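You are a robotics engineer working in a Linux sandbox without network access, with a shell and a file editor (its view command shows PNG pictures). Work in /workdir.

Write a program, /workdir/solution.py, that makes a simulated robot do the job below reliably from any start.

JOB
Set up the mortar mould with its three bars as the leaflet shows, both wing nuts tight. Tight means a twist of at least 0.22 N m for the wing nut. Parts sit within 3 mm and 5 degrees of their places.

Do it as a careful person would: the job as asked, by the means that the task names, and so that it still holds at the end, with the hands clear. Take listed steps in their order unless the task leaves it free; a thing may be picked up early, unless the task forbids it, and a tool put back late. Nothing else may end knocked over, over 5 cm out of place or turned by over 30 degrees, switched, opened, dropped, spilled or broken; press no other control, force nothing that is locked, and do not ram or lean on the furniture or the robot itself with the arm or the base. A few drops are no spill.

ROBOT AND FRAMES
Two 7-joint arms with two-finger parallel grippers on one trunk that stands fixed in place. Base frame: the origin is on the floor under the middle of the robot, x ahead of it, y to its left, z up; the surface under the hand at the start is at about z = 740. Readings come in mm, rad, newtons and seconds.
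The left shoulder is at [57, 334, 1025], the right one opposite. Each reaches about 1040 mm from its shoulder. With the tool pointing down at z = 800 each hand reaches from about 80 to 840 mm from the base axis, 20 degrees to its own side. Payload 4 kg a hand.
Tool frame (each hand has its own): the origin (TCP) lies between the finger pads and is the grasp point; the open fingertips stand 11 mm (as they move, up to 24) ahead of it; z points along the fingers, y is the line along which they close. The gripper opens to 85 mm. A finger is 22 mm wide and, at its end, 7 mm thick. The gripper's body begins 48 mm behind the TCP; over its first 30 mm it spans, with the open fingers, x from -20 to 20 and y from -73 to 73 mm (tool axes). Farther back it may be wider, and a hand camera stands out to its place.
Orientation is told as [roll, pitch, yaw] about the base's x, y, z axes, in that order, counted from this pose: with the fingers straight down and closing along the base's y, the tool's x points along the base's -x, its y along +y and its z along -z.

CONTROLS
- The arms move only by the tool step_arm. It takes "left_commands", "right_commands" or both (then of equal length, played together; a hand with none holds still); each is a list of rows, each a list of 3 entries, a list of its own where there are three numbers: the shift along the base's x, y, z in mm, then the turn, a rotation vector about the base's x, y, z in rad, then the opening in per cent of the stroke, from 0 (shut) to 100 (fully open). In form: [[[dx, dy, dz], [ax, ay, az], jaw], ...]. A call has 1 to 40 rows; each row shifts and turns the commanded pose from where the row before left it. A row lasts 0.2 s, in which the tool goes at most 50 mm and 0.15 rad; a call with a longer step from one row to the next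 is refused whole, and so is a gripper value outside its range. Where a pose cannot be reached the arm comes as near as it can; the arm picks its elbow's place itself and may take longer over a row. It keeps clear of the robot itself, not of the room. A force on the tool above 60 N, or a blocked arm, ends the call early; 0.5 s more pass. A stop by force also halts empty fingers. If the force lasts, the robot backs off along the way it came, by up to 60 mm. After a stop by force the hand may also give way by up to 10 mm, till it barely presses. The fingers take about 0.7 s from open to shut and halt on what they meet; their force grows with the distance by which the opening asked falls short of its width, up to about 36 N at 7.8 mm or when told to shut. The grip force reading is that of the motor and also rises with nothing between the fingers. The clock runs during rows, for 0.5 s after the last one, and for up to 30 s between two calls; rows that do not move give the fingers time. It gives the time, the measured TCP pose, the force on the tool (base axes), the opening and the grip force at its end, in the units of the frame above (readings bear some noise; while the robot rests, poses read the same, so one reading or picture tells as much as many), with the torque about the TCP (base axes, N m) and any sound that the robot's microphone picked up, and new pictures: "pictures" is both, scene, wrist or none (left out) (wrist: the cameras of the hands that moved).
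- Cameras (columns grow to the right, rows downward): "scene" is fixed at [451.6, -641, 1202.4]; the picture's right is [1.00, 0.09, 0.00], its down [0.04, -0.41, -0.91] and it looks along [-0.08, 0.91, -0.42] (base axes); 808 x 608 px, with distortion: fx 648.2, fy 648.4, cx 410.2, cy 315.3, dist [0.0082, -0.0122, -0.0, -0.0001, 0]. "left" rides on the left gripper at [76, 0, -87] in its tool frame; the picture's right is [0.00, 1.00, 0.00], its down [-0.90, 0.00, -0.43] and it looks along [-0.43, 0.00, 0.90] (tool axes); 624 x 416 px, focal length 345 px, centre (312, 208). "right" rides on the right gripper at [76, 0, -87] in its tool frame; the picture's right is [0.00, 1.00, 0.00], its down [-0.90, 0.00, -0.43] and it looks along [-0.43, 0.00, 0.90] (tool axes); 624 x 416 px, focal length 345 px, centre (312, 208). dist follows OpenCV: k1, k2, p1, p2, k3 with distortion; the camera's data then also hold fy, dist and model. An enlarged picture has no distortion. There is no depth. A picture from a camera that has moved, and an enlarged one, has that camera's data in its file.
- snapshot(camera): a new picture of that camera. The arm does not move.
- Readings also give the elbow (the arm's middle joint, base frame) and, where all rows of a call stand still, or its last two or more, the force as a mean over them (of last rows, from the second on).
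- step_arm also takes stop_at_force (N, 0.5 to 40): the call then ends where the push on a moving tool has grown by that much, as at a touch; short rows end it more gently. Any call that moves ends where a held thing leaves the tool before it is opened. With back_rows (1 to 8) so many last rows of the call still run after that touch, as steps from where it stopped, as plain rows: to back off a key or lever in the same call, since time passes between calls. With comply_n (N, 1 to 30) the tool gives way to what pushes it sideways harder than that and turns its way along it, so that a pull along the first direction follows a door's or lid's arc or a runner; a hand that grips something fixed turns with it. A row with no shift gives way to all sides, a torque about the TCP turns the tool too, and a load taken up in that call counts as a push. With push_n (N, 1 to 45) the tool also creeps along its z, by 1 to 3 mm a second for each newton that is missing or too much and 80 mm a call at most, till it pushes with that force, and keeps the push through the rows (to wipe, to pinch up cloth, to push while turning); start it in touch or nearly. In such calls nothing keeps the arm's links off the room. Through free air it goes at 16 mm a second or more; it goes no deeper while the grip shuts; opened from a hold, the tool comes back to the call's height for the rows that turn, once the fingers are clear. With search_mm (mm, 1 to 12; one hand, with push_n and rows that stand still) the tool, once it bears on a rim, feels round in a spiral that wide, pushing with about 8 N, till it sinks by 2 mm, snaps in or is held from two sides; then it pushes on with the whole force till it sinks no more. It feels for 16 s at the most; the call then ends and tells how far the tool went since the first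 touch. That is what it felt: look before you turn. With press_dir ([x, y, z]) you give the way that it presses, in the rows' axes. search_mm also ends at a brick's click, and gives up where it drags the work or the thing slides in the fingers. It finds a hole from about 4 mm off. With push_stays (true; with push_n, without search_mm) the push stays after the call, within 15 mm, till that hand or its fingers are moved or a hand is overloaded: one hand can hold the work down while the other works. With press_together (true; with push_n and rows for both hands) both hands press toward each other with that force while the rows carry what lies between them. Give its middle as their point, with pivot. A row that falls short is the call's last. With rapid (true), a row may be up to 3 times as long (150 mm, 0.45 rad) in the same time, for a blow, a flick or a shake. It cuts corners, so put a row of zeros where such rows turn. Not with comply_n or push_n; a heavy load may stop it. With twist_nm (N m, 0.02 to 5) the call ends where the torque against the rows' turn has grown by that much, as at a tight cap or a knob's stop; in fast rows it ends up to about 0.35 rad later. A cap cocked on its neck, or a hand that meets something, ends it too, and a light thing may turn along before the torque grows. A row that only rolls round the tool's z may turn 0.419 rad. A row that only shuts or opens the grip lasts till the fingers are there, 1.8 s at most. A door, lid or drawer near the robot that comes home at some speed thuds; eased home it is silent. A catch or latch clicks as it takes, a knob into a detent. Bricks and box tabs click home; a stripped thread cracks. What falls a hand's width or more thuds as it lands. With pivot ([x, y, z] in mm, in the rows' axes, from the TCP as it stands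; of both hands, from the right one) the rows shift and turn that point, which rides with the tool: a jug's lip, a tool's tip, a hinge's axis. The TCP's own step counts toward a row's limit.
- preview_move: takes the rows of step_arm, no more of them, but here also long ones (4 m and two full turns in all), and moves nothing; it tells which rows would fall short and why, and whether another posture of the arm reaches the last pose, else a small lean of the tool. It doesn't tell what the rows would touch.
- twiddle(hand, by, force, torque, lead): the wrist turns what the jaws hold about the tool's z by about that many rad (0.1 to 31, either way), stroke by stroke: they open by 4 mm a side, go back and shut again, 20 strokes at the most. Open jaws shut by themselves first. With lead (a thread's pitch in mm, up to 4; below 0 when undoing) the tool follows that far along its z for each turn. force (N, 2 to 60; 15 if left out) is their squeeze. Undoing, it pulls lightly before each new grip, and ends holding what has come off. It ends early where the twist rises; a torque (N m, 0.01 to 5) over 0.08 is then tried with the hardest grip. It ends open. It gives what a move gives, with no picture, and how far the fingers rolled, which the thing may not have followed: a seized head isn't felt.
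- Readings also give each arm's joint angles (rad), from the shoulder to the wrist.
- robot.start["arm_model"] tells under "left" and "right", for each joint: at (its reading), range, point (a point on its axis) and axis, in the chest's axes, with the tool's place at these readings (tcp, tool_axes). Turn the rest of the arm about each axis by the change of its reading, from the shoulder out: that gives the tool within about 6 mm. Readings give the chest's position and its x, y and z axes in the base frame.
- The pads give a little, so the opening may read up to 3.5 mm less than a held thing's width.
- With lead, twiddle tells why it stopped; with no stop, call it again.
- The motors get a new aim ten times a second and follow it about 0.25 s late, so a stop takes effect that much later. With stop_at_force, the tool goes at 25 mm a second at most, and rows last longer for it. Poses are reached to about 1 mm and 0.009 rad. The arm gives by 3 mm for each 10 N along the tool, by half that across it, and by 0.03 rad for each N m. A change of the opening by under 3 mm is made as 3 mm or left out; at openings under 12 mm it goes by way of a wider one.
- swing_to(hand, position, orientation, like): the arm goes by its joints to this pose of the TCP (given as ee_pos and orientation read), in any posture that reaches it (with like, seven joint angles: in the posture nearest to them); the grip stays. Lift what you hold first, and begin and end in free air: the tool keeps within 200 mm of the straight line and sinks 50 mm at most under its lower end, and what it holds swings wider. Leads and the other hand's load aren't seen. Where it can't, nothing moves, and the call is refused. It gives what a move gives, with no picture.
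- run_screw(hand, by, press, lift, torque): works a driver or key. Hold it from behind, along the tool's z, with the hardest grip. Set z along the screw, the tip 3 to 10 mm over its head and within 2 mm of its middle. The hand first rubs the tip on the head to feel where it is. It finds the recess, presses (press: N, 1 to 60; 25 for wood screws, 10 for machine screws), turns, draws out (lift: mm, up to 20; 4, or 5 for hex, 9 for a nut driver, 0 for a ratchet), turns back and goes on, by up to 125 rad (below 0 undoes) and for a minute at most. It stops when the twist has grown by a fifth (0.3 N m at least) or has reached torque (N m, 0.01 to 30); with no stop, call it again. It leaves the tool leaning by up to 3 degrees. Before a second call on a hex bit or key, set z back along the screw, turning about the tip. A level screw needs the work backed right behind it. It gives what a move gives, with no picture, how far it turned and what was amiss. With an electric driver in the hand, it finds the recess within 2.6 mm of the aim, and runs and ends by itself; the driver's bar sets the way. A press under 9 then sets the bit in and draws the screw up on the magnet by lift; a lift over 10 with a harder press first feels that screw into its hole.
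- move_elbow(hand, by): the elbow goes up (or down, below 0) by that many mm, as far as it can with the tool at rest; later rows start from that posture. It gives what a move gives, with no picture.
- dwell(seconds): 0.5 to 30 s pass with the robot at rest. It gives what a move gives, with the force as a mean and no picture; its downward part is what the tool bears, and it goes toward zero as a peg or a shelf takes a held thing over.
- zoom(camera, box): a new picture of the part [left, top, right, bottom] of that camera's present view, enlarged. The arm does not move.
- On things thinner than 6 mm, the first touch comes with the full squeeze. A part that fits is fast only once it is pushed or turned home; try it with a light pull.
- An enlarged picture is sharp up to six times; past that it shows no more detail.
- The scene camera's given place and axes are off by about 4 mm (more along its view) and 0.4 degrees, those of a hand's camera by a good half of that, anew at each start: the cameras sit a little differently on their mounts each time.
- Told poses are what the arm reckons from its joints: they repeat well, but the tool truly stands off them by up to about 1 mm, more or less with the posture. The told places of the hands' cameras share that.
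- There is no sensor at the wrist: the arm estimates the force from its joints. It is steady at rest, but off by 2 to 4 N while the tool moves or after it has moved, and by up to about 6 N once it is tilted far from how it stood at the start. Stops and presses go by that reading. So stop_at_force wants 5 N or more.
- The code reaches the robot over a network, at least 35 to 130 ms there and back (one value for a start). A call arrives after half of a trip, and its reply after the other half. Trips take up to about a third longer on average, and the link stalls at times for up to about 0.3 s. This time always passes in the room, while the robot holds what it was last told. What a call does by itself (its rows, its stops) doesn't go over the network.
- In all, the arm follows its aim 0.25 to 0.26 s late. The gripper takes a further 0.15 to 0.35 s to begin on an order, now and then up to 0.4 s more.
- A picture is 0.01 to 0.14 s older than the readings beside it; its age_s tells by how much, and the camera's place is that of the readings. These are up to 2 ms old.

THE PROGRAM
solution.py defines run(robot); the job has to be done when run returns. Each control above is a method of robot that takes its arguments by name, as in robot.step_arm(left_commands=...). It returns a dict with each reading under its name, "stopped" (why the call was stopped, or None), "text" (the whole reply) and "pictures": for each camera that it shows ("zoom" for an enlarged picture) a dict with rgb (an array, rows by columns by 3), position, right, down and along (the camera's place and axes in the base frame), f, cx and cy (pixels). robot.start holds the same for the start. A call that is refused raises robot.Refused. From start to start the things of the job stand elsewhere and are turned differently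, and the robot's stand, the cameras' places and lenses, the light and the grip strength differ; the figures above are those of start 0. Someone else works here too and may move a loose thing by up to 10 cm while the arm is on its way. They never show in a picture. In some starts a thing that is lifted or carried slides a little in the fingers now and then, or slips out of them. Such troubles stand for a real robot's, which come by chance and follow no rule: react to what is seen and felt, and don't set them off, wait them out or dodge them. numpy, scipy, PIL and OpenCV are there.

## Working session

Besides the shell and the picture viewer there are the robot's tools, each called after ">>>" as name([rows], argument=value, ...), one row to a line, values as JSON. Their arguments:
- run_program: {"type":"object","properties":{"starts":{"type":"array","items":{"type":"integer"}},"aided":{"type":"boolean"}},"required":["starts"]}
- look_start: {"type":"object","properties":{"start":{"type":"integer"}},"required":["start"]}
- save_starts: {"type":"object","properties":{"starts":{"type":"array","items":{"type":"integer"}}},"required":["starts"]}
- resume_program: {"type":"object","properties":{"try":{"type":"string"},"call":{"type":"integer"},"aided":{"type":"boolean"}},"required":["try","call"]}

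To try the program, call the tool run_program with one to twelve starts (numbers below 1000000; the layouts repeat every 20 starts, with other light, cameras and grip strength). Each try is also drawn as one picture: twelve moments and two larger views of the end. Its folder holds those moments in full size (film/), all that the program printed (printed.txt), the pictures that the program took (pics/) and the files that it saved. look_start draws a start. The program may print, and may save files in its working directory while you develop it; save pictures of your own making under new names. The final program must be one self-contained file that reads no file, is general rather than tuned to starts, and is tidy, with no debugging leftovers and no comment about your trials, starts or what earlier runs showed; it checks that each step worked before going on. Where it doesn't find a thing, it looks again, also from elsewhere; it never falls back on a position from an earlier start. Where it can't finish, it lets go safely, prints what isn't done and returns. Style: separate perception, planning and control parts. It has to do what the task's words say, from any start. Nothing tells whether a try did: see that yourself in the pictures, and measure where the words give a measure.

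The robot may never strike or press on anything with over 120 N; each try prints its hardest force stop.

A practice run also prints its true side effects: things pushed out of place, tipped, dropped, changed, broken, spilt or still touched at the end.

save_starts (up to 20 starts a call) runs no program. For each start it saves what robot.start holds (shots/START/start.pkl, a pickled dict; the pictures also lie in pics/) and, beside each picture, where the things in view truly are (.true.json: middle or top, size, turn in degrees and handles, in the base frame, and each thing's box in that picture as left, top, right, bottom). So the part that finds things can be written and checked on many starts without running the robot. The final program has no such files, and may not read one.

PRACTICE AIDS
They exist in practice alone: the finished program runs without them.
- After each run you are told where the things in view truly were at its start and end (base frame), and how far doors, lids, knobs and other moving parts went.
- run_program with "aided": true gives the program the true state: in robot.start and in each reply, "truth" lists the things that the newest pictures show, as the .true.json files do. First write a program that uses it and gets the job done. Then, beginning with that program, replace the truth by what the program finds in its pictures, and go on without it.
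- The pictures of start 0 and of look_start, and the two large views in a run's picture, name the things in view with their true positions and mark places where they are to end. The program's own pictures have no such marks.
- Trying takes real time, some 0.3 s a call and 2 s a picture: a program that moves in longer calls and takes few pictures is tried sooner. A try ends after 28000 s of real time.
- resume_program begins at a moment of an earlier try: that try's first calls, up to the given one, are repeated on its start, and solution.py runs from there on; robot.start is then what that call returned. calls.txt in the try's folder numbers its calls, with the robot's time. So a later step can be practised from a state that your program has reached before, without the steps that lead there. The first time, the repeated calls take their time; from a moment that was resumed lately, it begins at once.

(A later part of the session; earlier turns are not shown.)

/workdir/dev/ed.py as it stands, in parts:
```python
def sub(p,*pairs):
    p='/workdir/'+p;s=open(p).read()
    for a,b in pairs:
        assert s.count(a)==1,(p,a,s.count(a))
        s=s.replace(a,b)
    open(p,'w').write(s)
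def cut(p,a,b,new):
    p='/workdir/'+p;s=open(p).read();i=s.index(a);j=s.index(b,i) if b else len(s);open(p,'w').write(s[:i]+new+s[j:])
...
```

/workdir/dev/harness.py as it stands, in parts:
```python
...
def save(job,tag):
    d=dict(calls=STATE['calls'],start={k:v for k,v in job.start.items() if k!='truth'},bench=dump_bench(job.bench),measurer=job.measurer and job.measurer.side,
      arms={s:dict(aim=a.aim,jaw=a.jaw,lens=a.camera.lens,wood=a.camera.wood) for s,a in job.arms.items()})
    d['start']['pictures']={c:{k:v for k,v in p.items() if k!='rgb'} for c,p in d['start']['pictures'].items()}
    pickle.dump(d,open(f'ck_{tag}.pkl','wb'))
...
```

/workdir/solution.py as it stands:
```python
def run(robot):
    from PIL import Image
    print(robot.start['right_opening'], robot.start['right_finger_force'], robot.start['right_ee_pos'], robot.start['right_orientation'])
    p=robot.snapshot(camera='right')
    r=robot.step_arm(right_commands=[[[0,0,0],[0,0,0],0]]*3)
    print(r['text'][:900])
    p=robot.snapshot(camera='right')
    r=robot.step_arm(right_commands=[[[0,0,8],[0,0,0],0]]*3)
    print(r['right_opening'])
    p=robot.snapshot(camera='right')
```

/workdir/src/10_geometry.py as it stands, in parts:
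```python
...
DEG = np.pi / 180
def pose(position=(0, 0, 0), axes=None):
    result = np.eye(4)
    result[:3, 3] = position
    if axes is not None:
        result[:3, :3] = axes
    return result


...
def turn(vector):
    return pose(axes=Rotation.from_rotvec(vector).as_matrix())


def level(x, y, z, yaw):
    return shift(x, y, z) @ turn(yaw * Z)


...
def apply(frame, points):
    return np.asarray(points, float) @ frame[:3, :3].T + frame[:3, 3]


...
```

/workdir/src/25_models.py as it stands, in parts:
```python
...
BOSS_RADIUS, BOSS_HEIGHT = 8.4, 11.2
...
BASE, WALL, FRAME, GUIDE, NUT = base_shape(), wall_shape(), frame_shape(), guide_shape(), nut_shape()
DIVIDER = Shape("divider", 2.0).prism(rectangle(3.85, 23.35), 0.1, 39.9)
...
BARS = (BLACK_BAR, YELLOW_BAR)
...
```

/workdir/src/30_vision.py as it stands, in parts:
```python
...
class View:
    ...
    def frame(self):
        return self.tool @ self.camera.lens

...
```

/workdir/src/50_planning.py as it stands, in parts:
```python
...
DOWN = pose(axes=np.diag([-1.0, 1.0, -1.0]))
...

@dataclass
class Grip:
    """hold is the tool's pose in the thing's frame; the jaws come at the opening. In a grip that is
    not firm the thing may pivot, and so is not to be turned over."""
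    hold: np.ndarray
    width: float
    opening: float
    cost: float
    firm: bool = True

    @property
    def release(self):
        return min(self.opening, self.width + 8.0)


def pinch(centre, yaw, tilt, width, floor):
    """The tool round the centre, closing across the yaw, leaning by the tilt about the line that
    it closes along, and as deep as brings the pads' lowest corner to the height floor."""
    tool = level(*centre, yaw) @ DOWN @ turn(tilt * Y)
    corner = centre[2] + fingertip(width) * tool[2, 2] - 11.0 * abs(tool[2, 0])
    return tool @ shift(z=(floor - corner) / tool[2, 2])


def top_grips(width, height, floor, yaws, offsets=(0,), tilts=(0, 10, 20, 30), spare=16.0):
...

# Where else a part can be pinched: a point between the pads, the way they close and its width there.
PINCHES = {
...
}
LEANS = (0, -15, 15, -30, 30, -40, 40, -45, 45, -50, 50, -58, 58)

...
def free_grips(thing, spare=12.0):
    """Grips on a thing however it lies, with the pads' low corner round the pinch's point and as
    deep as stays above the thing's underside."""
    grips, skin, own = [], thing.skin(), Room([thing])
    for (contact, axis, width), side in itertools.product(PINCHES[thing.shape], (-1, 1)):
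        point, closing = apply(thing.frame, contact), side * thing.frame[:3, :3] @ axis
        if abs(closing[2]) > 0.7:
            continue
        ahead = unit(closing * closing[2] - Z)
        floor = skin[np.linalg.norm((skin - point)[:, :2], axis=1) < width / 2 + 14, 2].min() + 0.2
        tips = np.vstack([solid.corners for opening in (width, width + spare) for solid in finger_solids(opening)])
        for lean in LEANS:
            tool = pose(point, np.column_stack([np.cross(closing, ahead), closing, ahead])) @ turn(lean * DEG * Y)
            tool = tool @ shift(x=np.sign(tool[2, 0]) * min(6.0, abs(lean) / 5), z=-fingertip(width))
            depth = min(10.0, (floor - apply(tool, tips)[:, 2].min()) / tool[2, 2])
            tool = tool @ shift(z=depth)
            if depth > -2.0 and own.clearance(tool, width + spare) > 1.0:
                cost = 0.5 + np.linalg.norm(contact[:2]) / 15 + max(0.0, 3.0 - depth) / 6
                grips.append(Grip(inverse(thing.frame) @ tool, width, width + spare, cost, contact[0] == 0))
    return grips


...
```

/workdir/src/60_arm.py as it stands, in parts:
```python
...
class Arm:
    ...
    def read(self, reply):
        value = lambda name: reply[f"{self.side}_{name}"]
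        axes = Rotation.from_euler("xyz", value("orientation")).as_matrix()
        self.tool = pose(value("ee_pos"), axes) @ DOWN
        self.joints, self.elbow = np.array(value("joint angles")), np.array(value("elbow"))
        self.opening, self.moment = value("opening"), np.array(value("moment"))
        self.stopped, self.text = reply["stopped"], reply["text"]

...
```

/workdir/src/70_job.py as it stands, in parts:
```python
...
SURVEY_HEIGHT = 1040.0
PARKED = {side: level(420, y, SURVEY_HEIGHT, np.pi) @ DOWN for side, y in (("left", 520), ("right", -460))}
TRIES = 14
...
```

View /tmp/a.png

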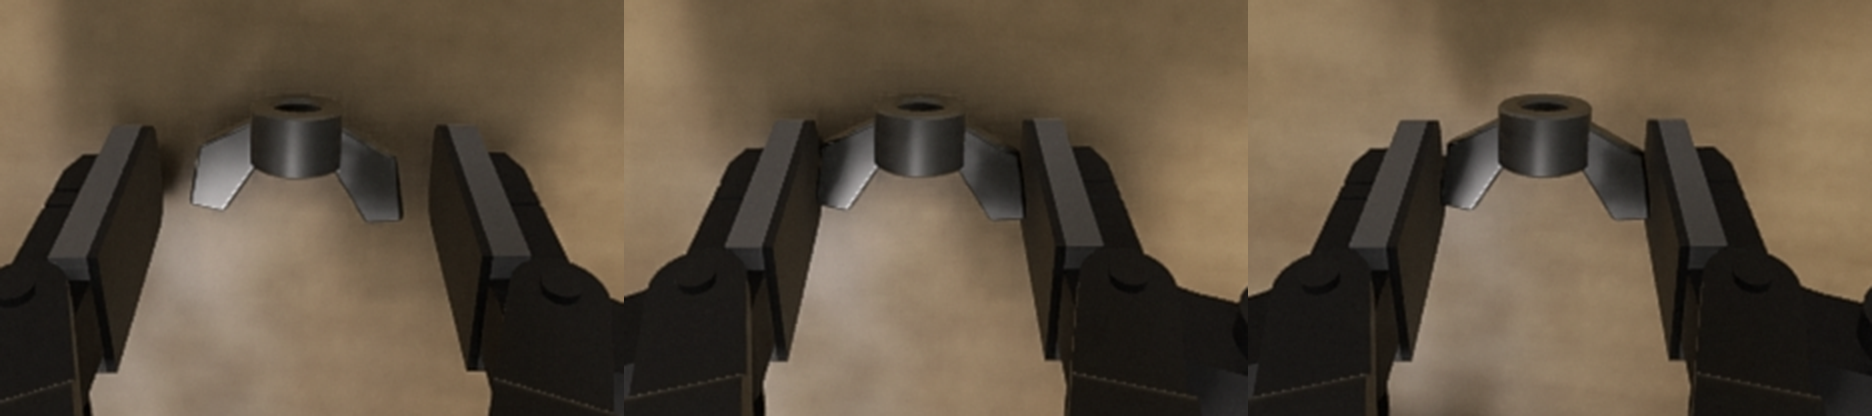

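>>> resume_program(try="037_start23", call=400)

```text
start 23: the program ran to its end; ended at 913 s after 5 calls; force stops 0; side effects: bm nut0 is still touched; picture: runs/040_start23/film.png
truly, at the start (base frame, mm): mould base middle [500.0, 177.0, 788.0], turned -74.0 degrees; grooved wall middle [388.0, 91.0, 760.0], turned 93.0 degrees; grooved wall middle [634.0, 410.0, 760.0], turned 38.0 degrees; brass divider middle [480.0, -83.0, 766.0], turned -90.0 degrees; brass divider middle [480.0, -127.0, 766.0], turned -90.0 degrees; brass divider middle [481.0, -171.0, 766.0], turned -90.0 degrees; brass divider middle [481.0, -215.0, 766.0], turned -90.0 degrees; red hopper frame middle [659.0, 163.0, 748.0], turned -85.0 degrees; blue bar guide middle [567.0, -241.0, 746.0], turned 83.0 degrees; black collared bar middle [675.0, -216.0, 788.0], turned -108.0 degrees; yellow collared bar middle [658.0, -268.0, 788.0], turned -108.0 degrees; black collared bar middle [691.0, -164.0, 788.0], turned -108.0 degrees; wing nut middle [828.0, -190.0, 748.0], turned -118.0 degrees; wing nut middle [688.0, -15.0, 748.0], turned -146.0 degrees; divider holder middle [481.0, -149.0, 749.0], turned -90.0 degrees; bar holder middle [675.0, -216.0, 756.0], turned -108.0 degrees
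truly, at the end (base frame, mm): mould base middle [500.0, 177.0, 788.0], turned -74.0 degrees; grooved wall middle [525.0, 185.0, 772.0], turned 106.0 degrees; grooved wall middle [475.0, 170.0, 772.0], turned -74.0 degrees; brass divider middle [507.0, 155.0, 772.0], turned -74.0 degrees; brass divider middle [520.0, 108.0, 772.0], turned -74.0 degrees; brass divider middle [494.0, 201.0, 772.0], turned -74.0 degrees; brass divider middle [481.0, 247.0, 772.0], turned 106.0 degrees; red hopper frame middle [501.0, 177.0, 800.0], turned -74.0 degrees; blue bar guide middle [500.0, 177.0, 814.0], turned -74.0 degrees; black collared bar middle [675.0, -216.0, 788.0], turned -108.0 degrees; yellow collared bar middle [658.0, -268.0, 788.0], turned -108.0 degrees; black collared bar middle [691.0, -164.0, 788.0], turned -108.0 degrees; wing nut middle [822.0, -184.0, 772.0], turned -81.0 degrees; wing nut middle [531.0, 72.0, 832.0], turned -117.0 degrees; bar holder middle [675.0, -216.0, 756.0], turned -108.0 degrees; leaflet middle [908.0, 94.0, 873.0], turned -104.0 degrees
26.0 0.1 [817.8, -205.7, 767.4] [0.011, 0.783, -2.042]
time: 911.2
left_ee_pos: [420.3, 469.7, 1040.3]
left_orientation: [0.0, 0.004, -3.138]
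left_ft_force: [0.5, -1.4, 0.4]
left_mean force: [0.52, -1.42, 0.39]
left_moment: [0.32, -0.03, -0.03]
left_opening: 85.3
left_finger_force: 0.1
left_joint angles: [-0.356, 0.199, 0.023, 1.653, -0.005, 1.286, 0.377]
left_elbow: [136.0, 364.0, 1436.8]
right_ee_pos: [817.9, -205.8, 767.7]
right_orientation: [0.011, 0.783, -2.042]
right_ft_force: [-2.0, -1.6, -1.1]
right_mean force: [-1.96, -1.61, -0.95]
right_moment: [0.08, -0.23, -0.32]
right_opening: 13.5
right_finger_force: 21.7
right_joint angles: [-0.248, 1.278, -0.387, 0.911, -0.538, 0.784, 1.625]
right_elbow: [448.1, -433.9, 1149.1]
right joints allow a turn about the tool's z of: [4.887, -2.094]
chest position: [-0.1, -0.1, 1024.7]
chest axes: [[1.0, 0.0, 0.0], [0.0, 1.0, 0.0], [0.0, 0.0, 1.0]]
13.5
```

```bash
cd /workdir; python3 - <<'E'
from PIL import Image, ImageDraw
import glob
fs=sorted(glob.glob('runs/040_start23/pics/*right.png'))[-3:]
print(fs)
m=Image.new('RGB',(624*3,416))
for i,f in enumerate(fs):
    im=Image.open(f).convert('RGB').crop((156,180,468,388)).resize((624,416),Image.LANCZOS)
    m.paste(im,((i%3)*624,0))
m.save('/tmp/a.png')
E
```

```text
['runs/040_start23/pics/450_right.png', 'runs/040_start23/pics/452_right.png', 'runs/040_start23/pics/454_right.png']
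```

View /tmp/a.png

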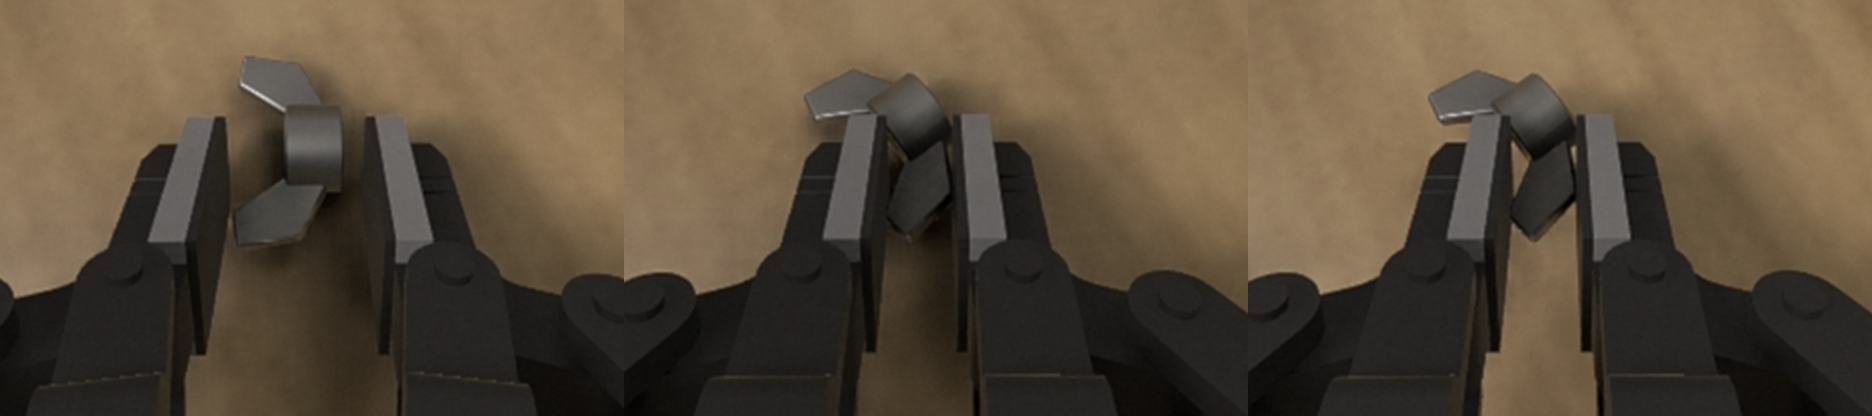

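```bash
cd /workdir; ./build; cat dev/t_plan.py; grep -n "def " dev/load.py; ls dev
```

```text
2197 solution.py
exec(open('/workdir/dev/load.py').read())
def attempt(j,step,thing=None):
    b=j.bench;goals=[raised(b.base.frame@x,step.entry-step.depth) for x in step.seats];out={}
    j.pick=lambda p:out.update(p=p);j.set_down=lambda a,g:None;j.drag=lambda t:out.update(p=None)
    for k in range(5):
        t=time.time();parts=[thing] if thing else b.next_up(step.shape);seats=(goals,step.depth+20,building_grips);p=j.plan(parts,seats)
        if p:print(' build',p.side,'%.2f'%p.cost,P(p.frame@p.grip.hold),'%.1fs'%(time.time()-t));return
        j.rearrange(parts,seats);p=out['p']
        if p:print(' move',p.side,'%.2f'%p.cost,p.grip.width,p.grip.opening,P(p.frame@p.grip.hold),'->',P(p.end),'%.1fs'%(time.time()-t));b.put(p.thing,p.end);continue
        d=plan_drag(j.reaches,parts[0],j.room(parts[0]));print(' drag',d and (d[0],P(d[1]),d[2].round()),'%.1fs'%(time.time()-t))
        if not d:return
        b.put(parts[0],pose(d[2])@parts[0].frame)
def case(a,k):
    r,n=a.split(':');d=pickle.load(open(f'/workdir/runs/{r}/revise{n}.pkl','rb'));j=offline_job(f'runs/{r}/ck_0.pkl');b=j.bench=load_bench(d['bench']);l=b.lost[0]
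    for x in j.reaches.values():x.leftmost=b.left_edge-110
    b.revise([unpack(v) for v in d['views']],d['area']);print(a,l.name,P(l.frame),l in b.things);attempt(j,STEPS[k],l)
import warnings;warnings.simplefilter("ignore")
6:def draw(v,trs=(),s=1,solids=()):
17:def P(T):
19:def pack(v):return dict(rgb=v.rgb.astype(np.uint8),f=v.focal,cx=v.centre[0]+.5,cy=v.centre[1]+.5,tool=v.tool,lens=inverse(v.tool)@v.frame,opening=v.opening,wood=v.camera.wood)
20:def unpack(d,cam=None):return View(d,d['tool'],cam or Camera(d['lens'],d.get('wood')),d['opening'])
21:def truth(s):
28:def load_survey(path):
33:def six(T):return np.r_[T[:3,3],Rotation.from_matrix(T[:3,:3]).as_rotvec()*1000]
35:def dump_bench(b):
38:def load_bench(d):
43:def load_dbg(path):
47:def plan_map(b,path='/tmp/a.png',extra=(),s=1.0,area=((150,-450),(1000,750))):
56:def offline_job(ck):
__pycache__
cal0.pkl
cases.json
ed.py
find_all
harness.py
lib0.py
load.py
meas.py
mont.py
t_find.py
t_offline.py
t_plan.py
t_revise.py
x_far.py
x_nut.py
```

```bash
cd /workdir; cat dev/ed.py; head -22 src/10_geometry.py; python3 - <<'E'
exec(open('/workdir/dev/ed.py').read())
cut(Pn,'# Where else a part can be pinched','LEANS = (0','''
@dataclass
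class Pinch:
    """Another way to grip a part: a point between the pads, the way they close, the part's width
    there and how far the hand may lean."""
    contact: tuple
    axis: np.ndarray
    width: float
    lean: float = 90.0


PINCHES = {
    WALL: [Pinch((x, 0, 20), *across) for x in (0, -30, 30) for across in ((Y, 12.0), (Z, 40.0))],
    DIVIDER: [Pinch((0, 0, 26), Y, 46.7), Pinch((0, 0, 32), X, 7.7)]
    + [Pinch((0, y, 20), Z, 39.8) for y in (-6, 6)] + [Pinch((0, y, 20), X, 7.7) for y in (-16, 16)],
    FRAME: [Pinch((x, 0, 8), Y, 56.0) for x in (0, -40, 40)]
    + [Pinch((0, y, 8), *across) for y in (-24.5, 24.5) for across in ((Y, 7.0), (Z, 16.0))],
    GUIDE: [Pinch((x, 0, 6), *across) for x in (0, -30, 30, -65, 65) for across in ((Y, 18.0), (Z, 12.0))],
    NUT: [Pinch((0, 0, 18), X, 39.6), Pinch((0, 0, 6), Y, 2 * BOSS_RADIUS),
          Pinch((0, 0, 9), Z, 19.5, lean=15.0)],  # A pad that leans more would meet one wing alone.
    **dict.fromkeys(BARS, [Pinch((0, 0, 67), turn(angle * DEG * Z)[:3, 0], 17.0) for angle in range(0, 180, 30)]),
}
''')
sub(Pn,('''    for (contact, axis, width), side in itertools.product(PINCHES[thing.shape], (-1, 1)):
        point, closing = apply(thing.frame, contact), side * thing.frame[:3, :3] @ axis
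''','''    for way, side in itertools.product(PINCHES[thing.shape], (-1, 1)):
        contact, width = way.contact, way.width
        point, closing = apply(thing.frame, contact), side * thing.frame[:3, :3] @ way.axis
'''),("        for lean in LEANS:\n            tool = pose(point","        for lean in (lean for lean in LEANS if abs(lean) <= way.lean):\n            tool = pose(point"))
E
grep -n -B4 -A26 "^class Pinch" src/50_planning.py; ./build
```

```text
def sub(p,*pairs):
    p='/workdir/'+p;s=open(p).read()
    for a,b in pairs:
        assert s.count(a)==1,(p,a,s.count(a))
        s=s.replace(a,b)
    open(p,'w').write(s)
def cut(p,a,b,new):
    p='/workdir/'+p;s=open(p).read();i=s.index(a);j=s.index(b,i) if b else len(s);open(p,'w').write(s[:i]+new+s[j:])
B='src/40_bench.py';Pn='src/50_planning.py';A='src/60_arm.py';J='src/70_job.py';M='src/25_models.py';V='src/30_vision.py';S='src/35_search.py';H='dev/harness.py'
"""Sets up the mortar mould: walls, dividers, hopper frame, bar guide, wing nuts and bars.

Lengths are in mm, angles in rad and poses are 4x4 matrices in the robot's base frame.
"""
import itertools
from contextlib import suppress
from dataclasses import dataclass, field, replace
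from functools import cached_property, lru_cache, partial

import cv2
import numpy as np
from scipy import ndimage
from scipy.spatial import ConvexHull
from scipy.spatial.transform import Rotation

# ======================================================================================
# Geometry
# ======================================================================================

X, Y, Z = np.eye(3)
DEG = np.pi / 180

193-}
194-
195-
196-@dataclass
197:class Pinch:
198-    """Another way to grip a part: a point between the pads, the way they close, the part's width
199-    there and how far the hand may lean."""
200-    contact: tuple
201-    axis: np.ndarray
202-    width: float
203-    lean: float = 90.0
204-
205-
206-PINCHES = {
207-    WALL: [Pinch((x, 0, 20), *across) for x in (0, -30, 30) for across in ((Y, 12.0), (Z, 40.0))],
208-    DIVIDER: [Pinch((0, 0, 26), Y, 46.7), Pinch((0, 0, 32), X, 7.7)]
209-    + [Pinch((0, y, 20), Z, 39.8) for y in (-6, 6)] + [Pinch((0, y, 20), X, 7.7) for y in (-16, 16)],
210-    FRAME: [Pinch((x, 0, 8), Y, 56.0) for x in (0, -40, 40)]
211-    + [Pinch((0, y, 8), *across) for y in (-24.5, 24.5) for across in ((Y, 7.0), (Z, 16.0))],
212-    GUIDE: [Pinch((x, 0, 6), *across) for x in (0, -30, 30, -65, 65) for across in ((Y, 18.0), (Z, 12.0))],
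213-    NUT: [Pinch((0, 0, 18), X, 39.6), Pinch((0, 0, 6), Y, 2 * BOSS_RADIUS),
214-          Pinch((0, 0, 9), Z, 19.5, lean=15.0)],  # A pad that leans more would meet one wing alone.
215-    **dict.fromkeys(BARS, [Pinch((0, 0, 67), turn(angle * DEG * Z)[:3, 0], 17.0) for angle in range(0, 180, 30)]),
216-}
217-LEANS = (0, -15, 15, -30, 30, -40, 40, -45, 45, -50, 50, -58, 58)
218-
219-# The ways to leave a part on the table; a regrip in each of them leads on to an earlier one.
220-RESTS = {
221-    WALL: [pose(), on_end(WALL), LYING_WALL, LYING_WALL @ turn(np.pi * Z)],
222-    DIVIDER: [pose(), LYING_DIVIDER],
223-    FRAME: [pose(), on_end(FRAME), shift(0, 8, 28) @ ON_SIDE],
2209 solution.py
```

```bash
cd /workdir; python3 - <<'E'
exec(open('/workdir/dev/ed.py').read())
sub(J,('''PARKED = {side: level(420, y, SURVEY_HEIGHT, np.pi) @ DOWN for side, y in (("left", 520), ("right", -460))}''',
'''PARKED = {"left": level(420, 520, SURVEY_HEIGHT, np.pi) @ DOWN, "right": level(320, -440, SURVEY_HEIGHT, np.pi) @ DOWN}'''))
E
./build; awk 'length>120' solution.py; ./devsol; sed -n '80,140p' dev/harness.py
```

```text
2209 solution.py
exec(open('/workdir/dev/harness.py').read())
def run(robot):
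    dev_run(robot)
            if out.get('truth'):STATE['truth']=out['truth']
            side='left' if 'left_commands' in k else 'right'
            if out.get('stopped') or 'out of reach' in out.get('text',''):log('  !',n,out.get('stopped'),[l for l in out['text'].split('\n') if 'reach' in l],out.get(side+'_ee_pos'),out.get(side+'_ft_force'),'reach' in out['text'] and out.get(side+'_joint angles'))
            if 'search_mm' in k:log('  search',[l for l in out['text'].split('\n') if not l.startswith(('left','right','chest','time'))],out[side+'_ee_pos'])
            if n=='preview_move' and 'short' in out['text']:log('  preview',out['text'])
            STATE['elbow']=max(STATE.get('elbow',0),out.get('left_elbow',[0,0])[1])
            heard=[l for l in out.get('text','').split('\n') if 'sound' in l or 'heard' in l]
            if heard:log('  ~',heard)
            return out
        return g
def save(job,tag):
    d=dict(calls=STATE['calls'],start={k:v for k,v in job.start.items() if k!='truth'},bench=dump_bench(job.bench),measurer=job.measurer and job.measurer.side,
      arms={s:dict(aim=a.aim,jaw=a.jaw,lens=a.camera.lens,wood=a.camera.wood) for s,a in job.arms.items()})
    d['start']['pictures']={c:{k:v for k,v in p.items() if k!='rgb'} for c,p in d['start']['pictures'].items()}
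    pickle.dump(d,open(f'ck_{tag}.pkl','wb'))
def begin(robot,ck=None):
    r=Proxy(robot)
    if ck is None:
        job=Job(r);job.start=r.start;return job
    d=pickle.load(open(ck,'rb'));r.start=d['start'];job=Job(r);job.start=r.start;STATE['calls']=d['calls']
    job.bench=load_bench(d['bench']);job.measurer=job.arms.get(d['measurer']);job.reaches['left'].leftmost=job.reaches['right'].leftmost=job.bench.left_edge-110
    for s,a in job.arms.items():
        x=d['arms'][s];a.aim,a.jaw,a.camera.lens,a.camera.wood=x['aim'],x['jaw'],x['lens'],x['wood']
        a.rest(1)
    return job
def with_drops(robot,salt,first=.7,again=.2,late=0):
    DROP.update(first=first,again=again,late=late,rng=np.random.default_rng([salt,int(robot.start['pictures']['left']['rgb'].sum())]))
def dev_run(robot,ck=None,first=0,last=99,prepare=None):
    try:
        job=begin(robot,ck);steps=job.tasks()[first:last]
        if prepare:prepare(job)
        while steps:
            DROP['done']=0;save(job,first);log('==',first,steps[0][0]);first+=1
            if not job.carry_out(*steps[0]):break
            steps.pop(0)
        job.withdraw()
        print("Not done: " + "; ".join(t for t,_ in steps) if steps else "The mould is set up.")
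        log('cpu',time.process_time(),'elbow y',STATE['elbow'],'edge',job.bench.left_edge)
    except Exception:log(traceback.format_exc());_print('CRASH')
```

>>> run_program(starts=[26,27,28,29,30,31,32])

```text
start 26: the program ran to its end; ended at 1558 s after 707 calls; force stops 0; side effects: none; picture: runs/041_start26/film.png
truly, at the start (base frame, mm): mould base middle [548.0, 31.0, 788.0], turned -88.0 degrees; grooved wall middle [380.0, 110.0, 760.0], turned 62.0 degrees; grooved wall middle [475.0, 412.0, 760.0], turned 94.0 degrees; brass divider middle [429.0, -210.0, 766.0], turned -109.0 degrees; brass divider middle [415.0, -251.0, 766.0], turned -109.0 degrees; brass divider middle [400.0, -293.0, 766.0], turned -109.0 degrees; brass divider middle [386.0, -334.0, 766.0], turned -109.0 degrees; red hopper frame middle [605.0, 354.0, 748.0], turned -91.0 degrees; blue bar guide middle [465.0, -10.0, 746.0], turned -90.0 degrees; black collared bar middle [594.0, -220.0, 788.0], turned -104.0 degrees; yellow collared bar middle [581.0, -274.0, 788.0], turned -104.0 degrees; black collared bar middle [607.0, -167.0, 788.0], turned -104.0 degrees; wing nut middle [669.0, -208.0, 748.0], turned -98.0 degrees; wing nut middle [655.0, 9.0, 748.0], turned 36.0 degrees; guard pin middle [770.0, -575.0, 819.0], turned -90.0 degrees; steel thumb nut middle [615.0, -605.0, 747.0], turned -90.0 degrees
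truly, at the end (base frame, mm): mould base middle [549.0, 31.0, 788.0], turned -88.0 degrees; grooved wall middle [523.0, 29.0, 772.0], turned -88.0 degrees; grooved wall middle [575.0, 32.0, 772.0], turned 92.0 degrees; brass divider middle [551.0, -41.0, 772.0], turned -88.0 degrees; brass divider middle [550.0, 7.0, 772.0], turned -87.0 degrees; brass divider middle [547.0, 54.0, 772.0], turned 93.0 degrees; brass divider middle [546.0, 103.0, 772.0], turned 93.0 degrees; red hopper frame middle [549.0, 31.0, 800.0], turned -88.0 degrees; blue bar guide middle [549.0, 30.0, 814.0], turned -88.0 degrees; black collared bar middle [550.0, -17.0, 804.0], turned -87.0 degrees; yellow collared bar middle [548.0, 30.0, 804.0], turned 118.0 degrees; black collared bar middle [547.0, 78.0, 804.0], turned 122.0 degrees; wing nut middle [544.0, 141.0, 830.0], turned 31.0 degrees; wing nut middle [553.0, -79.0, 830.0], turned -87.0 degrees; divider holder middle [408.0, -271.0, 749.0], turned -109.0 degrees
Setback with a wing nut on its stud: the hand met something on its way down to the wing nut.
Setback with a wing nut on its stud: the fingers missed the wing nut.
The mould is set up.

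start 27: the program ran to its end; ended at 1430 s after 639 calls; force stops 0; side effects: none; picture: runs/041_start27/film.png
truly, at the start (base frame, mm): mould base middle [453.0, 48.0, 788.0], turned 177.0 degrees; grooved wall middle [671.0, 489.0, 760.0], turned 172.0 degrees; grooved wall middle [512.0, 390.0, 760.0], turned -94.0 degrees; brass divider middle [382.0, -84.0, 766.0], turned -69.0 degrees; brass divider middle [397.0, -125.0, 766.0], turned -69.0 degrees; brass divider middle [413.0, -166.0, 766.0], turned -69.0 degrees; brass divider middle [429.0, -207.0, 766.0], turned -69.0 degrees; red hopper frame middle [616.0, 323.0, 748.0], turned -93.0 degrees; blue bar guide middle [440.0, 246.0, 746.0], turned 106.0 degrees; black collared bar middle [566.0, -121.0, 788.0], turned -76.0 degrees; yellow collared bar middle [579.0, -175.0, 788.0], turned -76.0 degrees; black collared bar middle [553.0, -68.0, 788.0], turned -76.0 degrees; wing nut middle [620.0, -240.0, 748.0], turned 73.0 degrees; wing nut middle [622.0, 6.0, 748.0], turned 26.0 degrees; divider holder middle [405.0, -145.0, 749.0], turned -69.0 degrees; bar holder middle [566.0, -121.0, 756.0], turned -76.0 degrees
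truly, at the end (base frame, mm): mould base middle [453.0, 47.0, 788.0], turned 177.0 degrees; grooved wall middle [452.0, 21.0, 772.0], turned -3.0 degrees; grooved wall middle [455.0, 73.0, 772.0], turned 177.0 degrees; brass divider middle [478.0, 46.0, 772.0], turned -3.0 degrees; brass divider middle [430.0, 49.0, 772.0], turned -3.0 degrees; brass divider middle [382.0, 51.0, 772.0], turned 177.0 degrees; red hopper frame middle [454.0, 47.0, 800.0], turned 177.0 degrees; blue bar guide middle [454.0, 47.0, 814.0], turned 177.0 degrees; black collared bar middle [406.0, 49.0, 804.0], turned 87.0 degrees; black collared bar middle [502.0, 44.0, 804.0], turned 57.0 degrees; wing nut middle [344.0, 53.0, 830.0], turned 117.0 degrees; wing nut middle [563.0, 42.0, 830.0], turned 173.0 degrees; steel thumb nut middle [615.0, -505.0, 747.0], turned -90.0 degrees; divider holder middle [405.0, -145.0, 749.0], turned -69.0 degrees
Setback with the hopper frame: the hopper frame is not where it was.
The mould is set up.

start 28: the program ran to its end; ended at 1341 s after 624 calls; force stops 0; side effects: none; picture: runs/041_start28/film.png
truly, at the start (base frame, mm): mould base middle [623.0, 96.0, 788.0], turned -71.0 degrees; grooved wall middle [421.0, 417.0, 760.0], turned 95.0 degrees; grooved wall middle [468.0, 322.0, 760.0], turned -96.0 degrees; brass divider middle [427.0, -117.0, 766.0], turned -82.0 degrees; brass divider middle [434.0, -160.0, 766.0], turned -82.0 degrees; brass divider middle [440.0, -204.0, 766.0], turned -82.0 degrees; brass divider middle [446.0, -247.0, 766.0], turned -82.0 degrees; red hopper frame middle [731.0, 407.0, 748.0], turned -163.0 degrees; blue bar guide middle [438.0, 79.0, 746.0], turned -84.0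 degrees; black collared bar middle [655.0, -186.0, 788.0], turned -92.0 degrees; yellow collared bar middle [652.0, -241.0, 788.0], turned -92.0 degrees; black collared bar middle [657.0, -131.0, 788.0], turned -92.0 degrees; wing nut middle [369.0, 113.0, 748.0], turned -133.0 degrees; wing nut middle [519.0, -137.0, 748.0], turned 7.0 degrees; divider holder middle [437.0, -182.0, 749.0], turned -82.0 degrees; bar holder middle [655.0, -186.0, 756.0], turned -92.0 degrees
truly, at the end (base frame, mm): mould base middle [623.0, 96.0, 788.0], turned -71.0 degrees; grooved wall middle [648.0, 104.0, 772.0], turned 109.0 degrees; grooved wall middle [599.0, 88.0, 772.0], turned -71.0 degrees; brass divider middle [646.0, 28.0, 772.0], turned -71.0 degrees; brass divider middle [632.0, 74.0, 772.0], turned -71.0 degrees; brass divider middle [616.0, 119.0, 772.0], turned -72.0 degrees; brass divider middle [600.0, 164.0, 772.0], turned 108.0 degrees; red hopper frame middle [623.0, 96.0, 800.0], turned -72.0 degrees; blue bar guide middle [623.0, 96.0, 814.0], turned -72.0 degrees; black collared bar middle [607.0, 142.0, 804.0], turned -102.0 degrees; yellow collared bar middle [623.0, 96.0, 804.0], turned 49.0 degrees; black collared bar middle [638.0, 50.0, 804.0], turned -101.0 degrees; wing nut middle [588.0, 200.0, 830.0], turned 60.0 degrees; wing nut middle [658.0, -8.0, 830.0], turned 87.0 degrees; divider holder middle [437.0, -183.0, 749.0], turned -82.0 degrees
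The mould is set up.

start 29: the program ran to its end; ended at 1367 s after 641 calls; force stops 0; side effects: none; picture: runs/041_start29/film.png
truly, at the start (base frame, mm): mould base middle [454.0, 136.0, 788.0], turned -116.0 degrees; grooved wall middle [405.0, 391.0, 760.0], turned -97.0 degrees; grooved wall middle [475.0, 432.0, 760.0], turned -94.0 degrees; brass divider middle [326.0, -54.0, 766.0], turned -70.0 degrees; brass divider middle [341.0, -96.0, 766.0], turned -70.0 degrees; brass divider middle [356.0, -137.0, 766.0], turned -70.0 degrees; brass divider middle [371.0, -178.0, 766.0], turned -70.0 degrees; red hopper frame middle [641.0, 488.0, 748.0], turned -163.0 degrees; blue bar guide middle [304.0, 127.0, 746.0], turned -88.0 degrees; black collared bar middle [628.0, -65.0, 788.0], turned -83.0 degrees; yellow collared bar middle [635.0, -120.0, 788.0], turned -83.0 degrees; black collared bar middle [621.0, -10.0, 788.0], turned -83.0 degrees; wing nut middle [455.0, -84.0, 748.0], turned 65.0 degrees; wing nut middle [689.0, -194.0, 748.0], turned -40.0 degrees; divider holder middle [349.0, -116.0, 749.0], turned -70.0 degrees; bar holder middle [628.0, -65.0, 756.0], turned -83.0 degrees
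truly, at the end (base frame, mm): mould base middle [454.0, 136.0, 788.0], turned -116.0 degrees; grooved wall middle [478.0, 125.0, 772.0], turned 64.0 degrees; grooved wall middle [431.0, 148.0, 772.0], turned -116.0 degrees; brass divider middle [465.0, 158.0, 772.0], turned -116.0 degrees; brass divider middle [486.0, 201.0, 772.0], turned -116.0 degrees; brass divider middle [423.0, 72.0, 772.0], turned -116.0 degrees; brass divider middle [444.0, 115.0, 772.0], turned -116.0 degrees; red hopper frame middle [454.0, 137.0, 800.0], turned 64.0 degrees; blue bar guide middle [454.0, 136.0, 814.0], turned -116.0 degrees; black collared bar middle [433.0, 93.0, 804.0], turned -86.0 degrees; yellow collared bar middle [454.0, 136.0, 804.0], turned -115.0 degrees; black collared bar middle [475.0, 179.0, 804.0], turned -115.0 degrees; wing nut middle [406.0, 37.0, 830.0], turned 64.0 degrees; wing nut middle [502.0, 235.0, 830.0], turned 5.0 degrees; steel thumb nut middle [615.0, -505.0, 747.0], turned -90.0 degrees; divider holder middle [349.0, -116.0, 749.0], turned -70.0 degrees
Setback with the hopper frame: the hopper frame is not where it was.
The mould is set up.

start 30: the program ran to its end; ended at 1551 s after 701 calls; force stops 0; side effects: none; picture: runs/041_start30/film.png
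truly, at the start (base frame, mm): mould base middle [495.0, 144.0, 788.0], turned 175.0 degrees; grooved wall middle [494.0, 256.0, 760.0], turned -6.0 degrees; grooved wall middle [452.0, 418.0, 760.0], turned 84.0 degrees; brass divider middle [496.0, -169.0, 766.0], turned -98.0 degrees; brass divider middle [491.0, -212.0, 766.0], turned -98.0 degrees; brass divider middle [485.0, -256.0, 766.0], turned -98.0 degrees; brass divider middle [479.0, -300.0, 766.0], turned -98.0 degrees; red hopper frame middle [586.0, 446.0, 748.0], turned -116.0 degrees; blue bar guide middle [323.0, 250.0, 746.0], turned 94.0 degrees; black collared bar middle [601.0, -82.0, 788.0], turned -70.0 degrees; yellow collared bar middle [620.0, -134.0, 788.0], turned -70.0 degrees; black collared bar middle [582.0, -30.0, 788.0], turned -70.0 degrees; wing nut middle [472.0, -93.0, 748.0], turned 86.0 degrees; wing nut middle [670.0, 149.0, 748.0], turned -114.0 degrees; divider holder middle [488.0, -234.0, 749.0], turned -98.0 degrees; bar holder middle [601.0, -82.0, 756.0], turned -70.0 degrees
truly, at the end (base frame, mm): mould base middle [495.0, 144.0, 788.0], turned 175.0 degrees; grooved wall middle [493.0, 118.0, 772.0], turned -5.0 degrees; grooved wall middle [497.0, 170.0, 772.0], turned 175.0 degrees; brass divider middle [471.0, 146.0, 772.0], turned -5.0 degrees; brass divider middle [519.0, 142.0, 772.0], turned 175.0 degrees; brass divider middle [423.0, 150.0, 772.0], turned -5.0 degrees; red hopper frame middle [496.0, 144.0, 800.0], turned -5.0 degrees; blue bar guide middle [495.0, 144.0, 814.0], turned 175.0 degrees; black collared bar middle [448.0, 148.0, 804.0], turned -154.0 degrees; yellow collared bar middle [496.0, 144.0, 804.0], turned -157.0 degrees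; black collared bar middle [544.0, 140.0, 804.0], turned -19.0 degrees; wing nut middle [605.0, 135.0, 830.0], turned 166.0 degrees; wing nut middle [385.0, 153.0, 830.0], turned 121.0 degrees; divider holder middle [488.0, -236.0, 749.0], turned -98.0 degrees
Setback with the black bar in its hole: the black bar is not where it was.
The mould is set up.

start 31: the program ran to its end; ended at 1373 s after 632 calls; force stops 0; side effects: none; picture: runs/041_start31/film.png
truly, at the start (base frame, mm): mould base middle [464.0, 177.0, 788.0], turned -103.0 degrees; grooved wall middle [326.0, 570.0, 760.0], turned 53.0 degrees; grooved wall middle [419.0, 507.0, 760.0], turned -84.0 degrees; brass divider middle [379.0, -45.0, 766.0], turned -58.0 degrees; brass divider middle [402.0, -82.0, 766.0], turned -58.0 degrees; brass divider middle [426.0, -119.0, 766.0], turned -58.0 degrees; brass divider middle [449.0, -156.0, 766.0], turned -58.0 degrees; red hopper frame middle [499.0, 470.0, 748.0], turned 96.0 degrees; blue bar guide middle [294.0, 313.0, 746.0], turned 65.0 degrees; black collared bar middle [567.0, -79.0, 788.0], turned -102.0 degrees; yellow collared bar middle [555.0, -133.0, 788.0], turned -102.0 degrees; black collared bar middle [578.0, -26.0, 788.0], turned -102.0 degrees; wing nut middle [274.0, 6.0, 748.0], turned 125.0 degrees; wing nut middle [253.0, 84.0, 748.0], turned -4.0 degrees; divider holder middle [414.0, -100.0, 749.0], turned -58.0 degrees; bar holder middle [567.0, -79.0, 756.0], turned -102.0 degrees
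truly, at the end (base frame, mm): mould base middle [465.0, 177.0, 788.0], turned -103.0 degrees; grooved wall middle [439.0, 183.0, 772.0], turned -103.0 degrees; grooved wall middle [490.0, 171.0, 772.0], turned 77.0 degrees; brass divider middle [470.0, 200.0, 772.0], turned -103.0 degrees; brass divider middle [459.0, 154.0, 772.0], turned -103.0 degrees; brass divider middle [481.0, 247.0, 772.0], turned -103.0 degrees; red hopper frame middle [465.0, 177.0, 800.0], turned 77.0 degrees; blue bar guide middle [464.0, 176.0, 814.0], turned 76.0 degrees; black collared bar middle [453.0, 129.0, 804.0], turned 106.0 degrees; yellow collared bar middle [464.0, 177.0, 804.0], turned -44.0 degrees; black collared bar middle [476.0, 223.0, 804.0], turned -103.0 degrees; wing nut middle [439.0, 70.0, 830.0], turned 106.0 degrees; wing nut middle [490.0, 284.0, 830.0], turned 13.0 degrees
Setback with a wing nut on its stud: the wing nut is not where it was.
The mould is set up.

start 32: the program ran to its end; ended at 1489 s after 688 calls; force stops 0; side effects: none; picture: runs/041_start32/film.png
truly, at the start (base frame, mm): mould base middle [473.0, 189.0, 788.0], turned -101.0 degrees; grooved wall middle [429.0, 546.0, 760.0], turned 68.0 degrees; grooved wall middle [595.0, 246.0, 760.0], turned 77.0 degrees; brass divider middle [379.0, -34.0, 766.0], turned -92.0 degrees; brass divider middle [377.0, -78.0, 766.0], turned -92.0 degrees; brass divider middle [376.0, -122.0, 766.0], turned -92.0 degrees; brass divider middle [375.0, -166.0, 766.0], turned -92.0 degrees; red hopper frame middle [565.0, 533.0, 748.0], turned 112.0 degrees; blue bar guide middle [344.0, 167.0, 746.0], turned -85.0 degrees; black collared bar middle [622.0, -54.0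, 788.0], turned -77.0 degrees; yellow collared bar middle [635.0, -108.0, 788.0], turned -77.0 degrees; black collared bar middle [610.0, -1.0, 788.0], turned -77.0 degrees; wing nut middle [469.0, -119.0, 748.0], turned 90.0 degrees; wing nut middle [490.0, -232.0, 748.0], turned 176.0 degrees; divider holder middle [377.0, -100.0, 749.0], turned -92.0 degrees; bar holder middle [622.0, -54.0, 756.0], turned -77.0 degrees
truly, at the end (base frame, mm): mould base middle [473.0, 188.0, 788.0], turned -101.0 degrees; grooved wall middle [498.0, 184.0, 772.0], turned 79.0 degrees; grooved wall middle [447.0, 193.0, 772.0], turned -101.0 degrees; brass divider middle [486.0, 260.0, 772.0], turned -100.0 degrees; brass divider middle [478.0, 212.0, 772.0], turned -100.0 degrees; brass divider middle [460.0, 118.0, 772.0], turned -101.0 degrees; brass divider middle [469.0, 165.0, 772.0], turned -101.0 degrees; red hopper frame middle [473.0, 189.0, 800.0], turned 79.0 degrees; blue bar guide middle [473.0, 189.0, 814.0], turned -101.0 degrees; black collared bar middle [464.0, 142.0, 804.0], turned -101.0 degrees; yellow collared bar middle [473.0, 189.0, 804.0], turned -12.0 degrees; black collared bar middle [481.0, 236.0, 804.0], turned -101.0 degrees; wing nut middle [493.0, 297.0, 830.0], turned 30.0 degrees; wing nut middle [452.0, 80.0, 830.0], turned 56.0 degrees
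Setback with a wall on its pins: the left arm stopped: the wall slipped out.
Setback with the hopper frame: the hopper frame is not where it was.
The mould is set up.
```

```bash
cd /workdir; W=190 ./lg runs/041_start26 | awk '/== 8/,/== 10/' | head -70; ls runs/041_start27/film | tail -3
```

```text
201 425s == 8 a wing nut on its stud
201 425s plan 0.0s none wing nut/wing nut
201 425s plan 0.3s none wing nut/wing nut
201 425s plan 3.7s wing nut left 2.41 grip[-0.0 16.6 16.7 | 0.0 -75.0 90.0] 4
201 425s plan 0.0s none wing nut
201 425s plan 0.5s wing nut left 2.01 grip[0.0 14.8 26.3 | 180.0 40.0 90.0] 2
201 425s plan 0.0s wing nut left 0.17 grip[0.0 0.0 27.4 | 180.0 0.0 180.0] 0
204 433s #97 follow wing nut sup 0.71 n157 [ 0.2 -0.7 -1. -0.1 3.9 0. ]
204 433s #98 follow wing nut sup 0.60 n192 [ 0.4 -0.1 -1. -3.2 8.7 0. ]
204 433s #99 follow wing nut sup 0.69 n198 [ 0.2 -1.1 -1.2 0.7 -3.8 -0. ]
204 433s #100 follow wing nut sup 0.70 n192 [ 0.1 -0.6 -1.1 -0.8 -4.3 -0. ]
204 433s #101 follow wing nut sup 0.59 n191 [ -0.3 -0.1 -1. -4.7 -13. -0. ]
206 437s #102 follow wing nut sup 0.73 n193 [-0. -1.7 -0.4 -0.1 -1.5 0. ]
206 437s #103 follow wing nut sup 0.58 n209 [ 0.4 -1.1 -0.2 -0.8 1.8 -0. ]
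206 437s #104 follow wing nut sup 0.70 n218 [ 0.1 -1. -0. -1.3 7.3 0. ]
206 437s #105 follow wing nut sup 0.66 n214 [ -0.1 -0.9 -0. -3.3 -18.2 -0. ]
206 437s #106 follow wing nut sup 0.58 n209 [-0.2 -0.7 0.1 -0.8 -2. -0. ]
209 443s picked F[ 1.3 -0.5 -2.3] M[0.04 0.11 0.01] op40.0 q7 0.43
212 449s #107 follow_load wing nut sup 0.79 n211 [ -0.1 -3.9 -0.8 -32.1 -0.6 -0.2]
212 449s #108 follow_load wing nut sup 0.78 n212 [ -0.1 -3.8 -0.8 -31.8 -0.6 -0.2]
214 451s #109 follow_load wing nut sup 0.78 n211 [-0. -0.2 -0.1 -3.9 -0.3 -0.1]
214 451s #110 follow_load wing nut sup 0.78 n211 [-0. -0.2 -0.1 -4.2 -0.3 -0.1]
218 457s set down wing nut [380.8 -65.3 748.4 | 90.0 0.0 120.0]
218 457s plan 0.0s none wing nut/wing nut
218 457s plan 0.5s wing nut left 2.01 grip[0.0 14.8 26.3 | 180.0 40.0 90.0] 5
218 457s plan 0.0s wing nut right 0.50 grip[0.0 0.0 27.4 | 180.0 0.0 180.0] 0
223 471s #111 follow wing nut sup 0.69 n92 [-0.2 -0.6 3.9 0. -1.7 -0. ]
223 471s #112 follow wing nut sup 0.60 n121 [ 0.2 -0.5 3.6 -4.5 12.5 0. ]
223 471s #113 follow wing nut sup 0.61 n117 [ 0.4 -0.9 3.7 -1. 5.9 -0. ]
223 471s #114 follow wing nut sup 0.68 n114 [ 0.1 -0.8 3.7 0.5 2.8 0. ]
223 471s #115 follow wing nut sup 0.64 n119 [ -0.5 -0.7 3.6 -4.6 -12.9 0. ]
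225 474s #116 follow wing nut sup 0.64 n144 [-0.2 -1.1 0. 0. 9.5 0. ]
225 474s #117 follow wing nut sup 0.59 n170 [ 0.2 -0.6 0. -6.8 18.6 0. ]
225 474s #118 follow wing nut sup 0.64 n161 [ 0.2 -1.9 -0.2 -0.9 5.4 -0. ]
225 474s #119 follow wing nut sup 0.72 n176 [ -0.7 -1.4 -0.1 -1.7 -10.2 0. ]
225 474s #120 follow wing nut sup 0.65 n168 [ -0.7 -0.2 0. -3.8 -10.5 -0. ]
226 476s PRINT Setback with a wing nut on its stud: the hand met something on its way down to the wing nut.
240 508s revise2 edge 535.00 3 views; lost ['wing nut']
240 508s accept wing nut 0.47 [384.9 -65.0 748.4 | -90.0 0.0 -57.9] | rejected wing nut 0.17 wing nut 0.17 wing nut 0.12
240 508s searched in 11s; lost []
240 508s plan 0.0s none wing nut/wing nut
240 508s plan 0.6s wing nut left 2.36 grip[0.0 -14.8 26.3 | 180.0 40.0 -90.0] 0
240 508s plan 0.0s wing nut right 0.50 grip[0.0 0.0 27.4 | 180.0 0.0 180.0] 0
249 538s #121 follow wing nut sup 0.66 n108 [-1.1 0.3 0.4 -0. 5.1 0. ]
249 538s #122 follow wing nut sup 0.69 n138 [ -1.3 0.5 0. 4.9 -13.3 -0. ]
249 538s #123 follow wing nut sup 0.67 n123 [-1.3 0.5 0.4 -0.1 0.4 -0. ]
249 538s #124 follow wing nut sup 0.66 n122 [-0.4 0.5 0.3 0.8 4.8 0. ]
249 538s #125 follow wing nut sup 0.62 n141 [-0.5 0.8 0.2 6.1 16.8 -0. ]
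251 541s #126 follow wing nut sup 0.71 n145 [-0.4 1.1 -0.5 0. -1.2 -0. ]
251 541s #127 follow wing nut sup 0.68 n171 [ -0.6 0.8 -0.4 4.9 -13.5 -0. ]
251 541s #128 follow wing nut sup 0.65 n168 [-0.6 1.5 -0.6 0.4 -2.1 -0. ]
251 541s #129 follow wing nut sup 0.70 n177 [ 0.3 1.8 -0.7 3.6 20.7 0. ]
251 541s #130 follow wing nut sup 0.60 n173 [ 0.5 0.1 -0.5 1.6 4.5 -0. ]
254 547s picked F[ 3.2 -0.1 -2.8] M[-0.13 0.78 -0.3 ] op40.0 q7 2.40
258 555s #131 follow_load wing nut sup 0.79 n142 [ 0.2 -0. -0.1 -16.3 -0.2 -0.4]
258 555s #132 follow_load wing nut sup 0.75 n148 [ 0.3 3.1 -1.1 22.3 -0.1 -0.7]
260 557s #133 follow_load wing nut sup 0.68 n139 [ 0.2 -3.9 1.2 -61.4 -0. -0.4]
260 557s #134 follow_load wing nut sup 0.77 n149 [ 0.2 3.4 -1. 46.4 0. -0.4]
264 563s set down wing nut [420.0 240.0 740.0 | 0.0 0.0 0.0]
264 563s plan 0.0s wing nut right 0.50 grip[0.0 0.0 27.4 | 180.0 0.0 180.0] 0
269 576s #135 follow_mould mould sup 0.84 n1340 [-0.7 0.3 -1.1 4.9 1.7 -1.4]
274 588s #136 follow wing nut sup 0.64 n175 [ 0.6 -3.5 -0.5 0.1 0. -3. ]
274 588s #137 follow wing nut sup 0.69 n152 [ 1.5 -2.9 -0.3 0.1 -0. 1.6]
274 588s #138 follow wing nut sup 0.77 n193 [ 1.3 -3. -0.7 0. -0. 20.8]
274 588s #139 follow wing nut sup 0.66 n154 [-0.3 -3.2 0. -0. -0. 7. ]
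274 588s #140 follow wing nut sup 0.59 n158 [-1. -3.2 0.1 -0. -0.1 -0.1]
276 591s #141 follow wing nut sup 0.82 n176 [ 0.7 0.1 -2.1 0. 0.1 11.8]
276 591s #142 follow wing nut sup 0.56 n185 [ 0.4 0. -1.1 0.1 0. 1.4]
276 591s #143 follow wing nut sup 0.65 n156 [ 0.3 0. -1.1 0.1 0.1 3.2]
276 591s #144 follow wing nut sup 0.64 n156 [ 0.1 -0.1 -0.8 -0. -0. -0.9]
09_1073s.png
10_1261s.png
11_1430s.png
```

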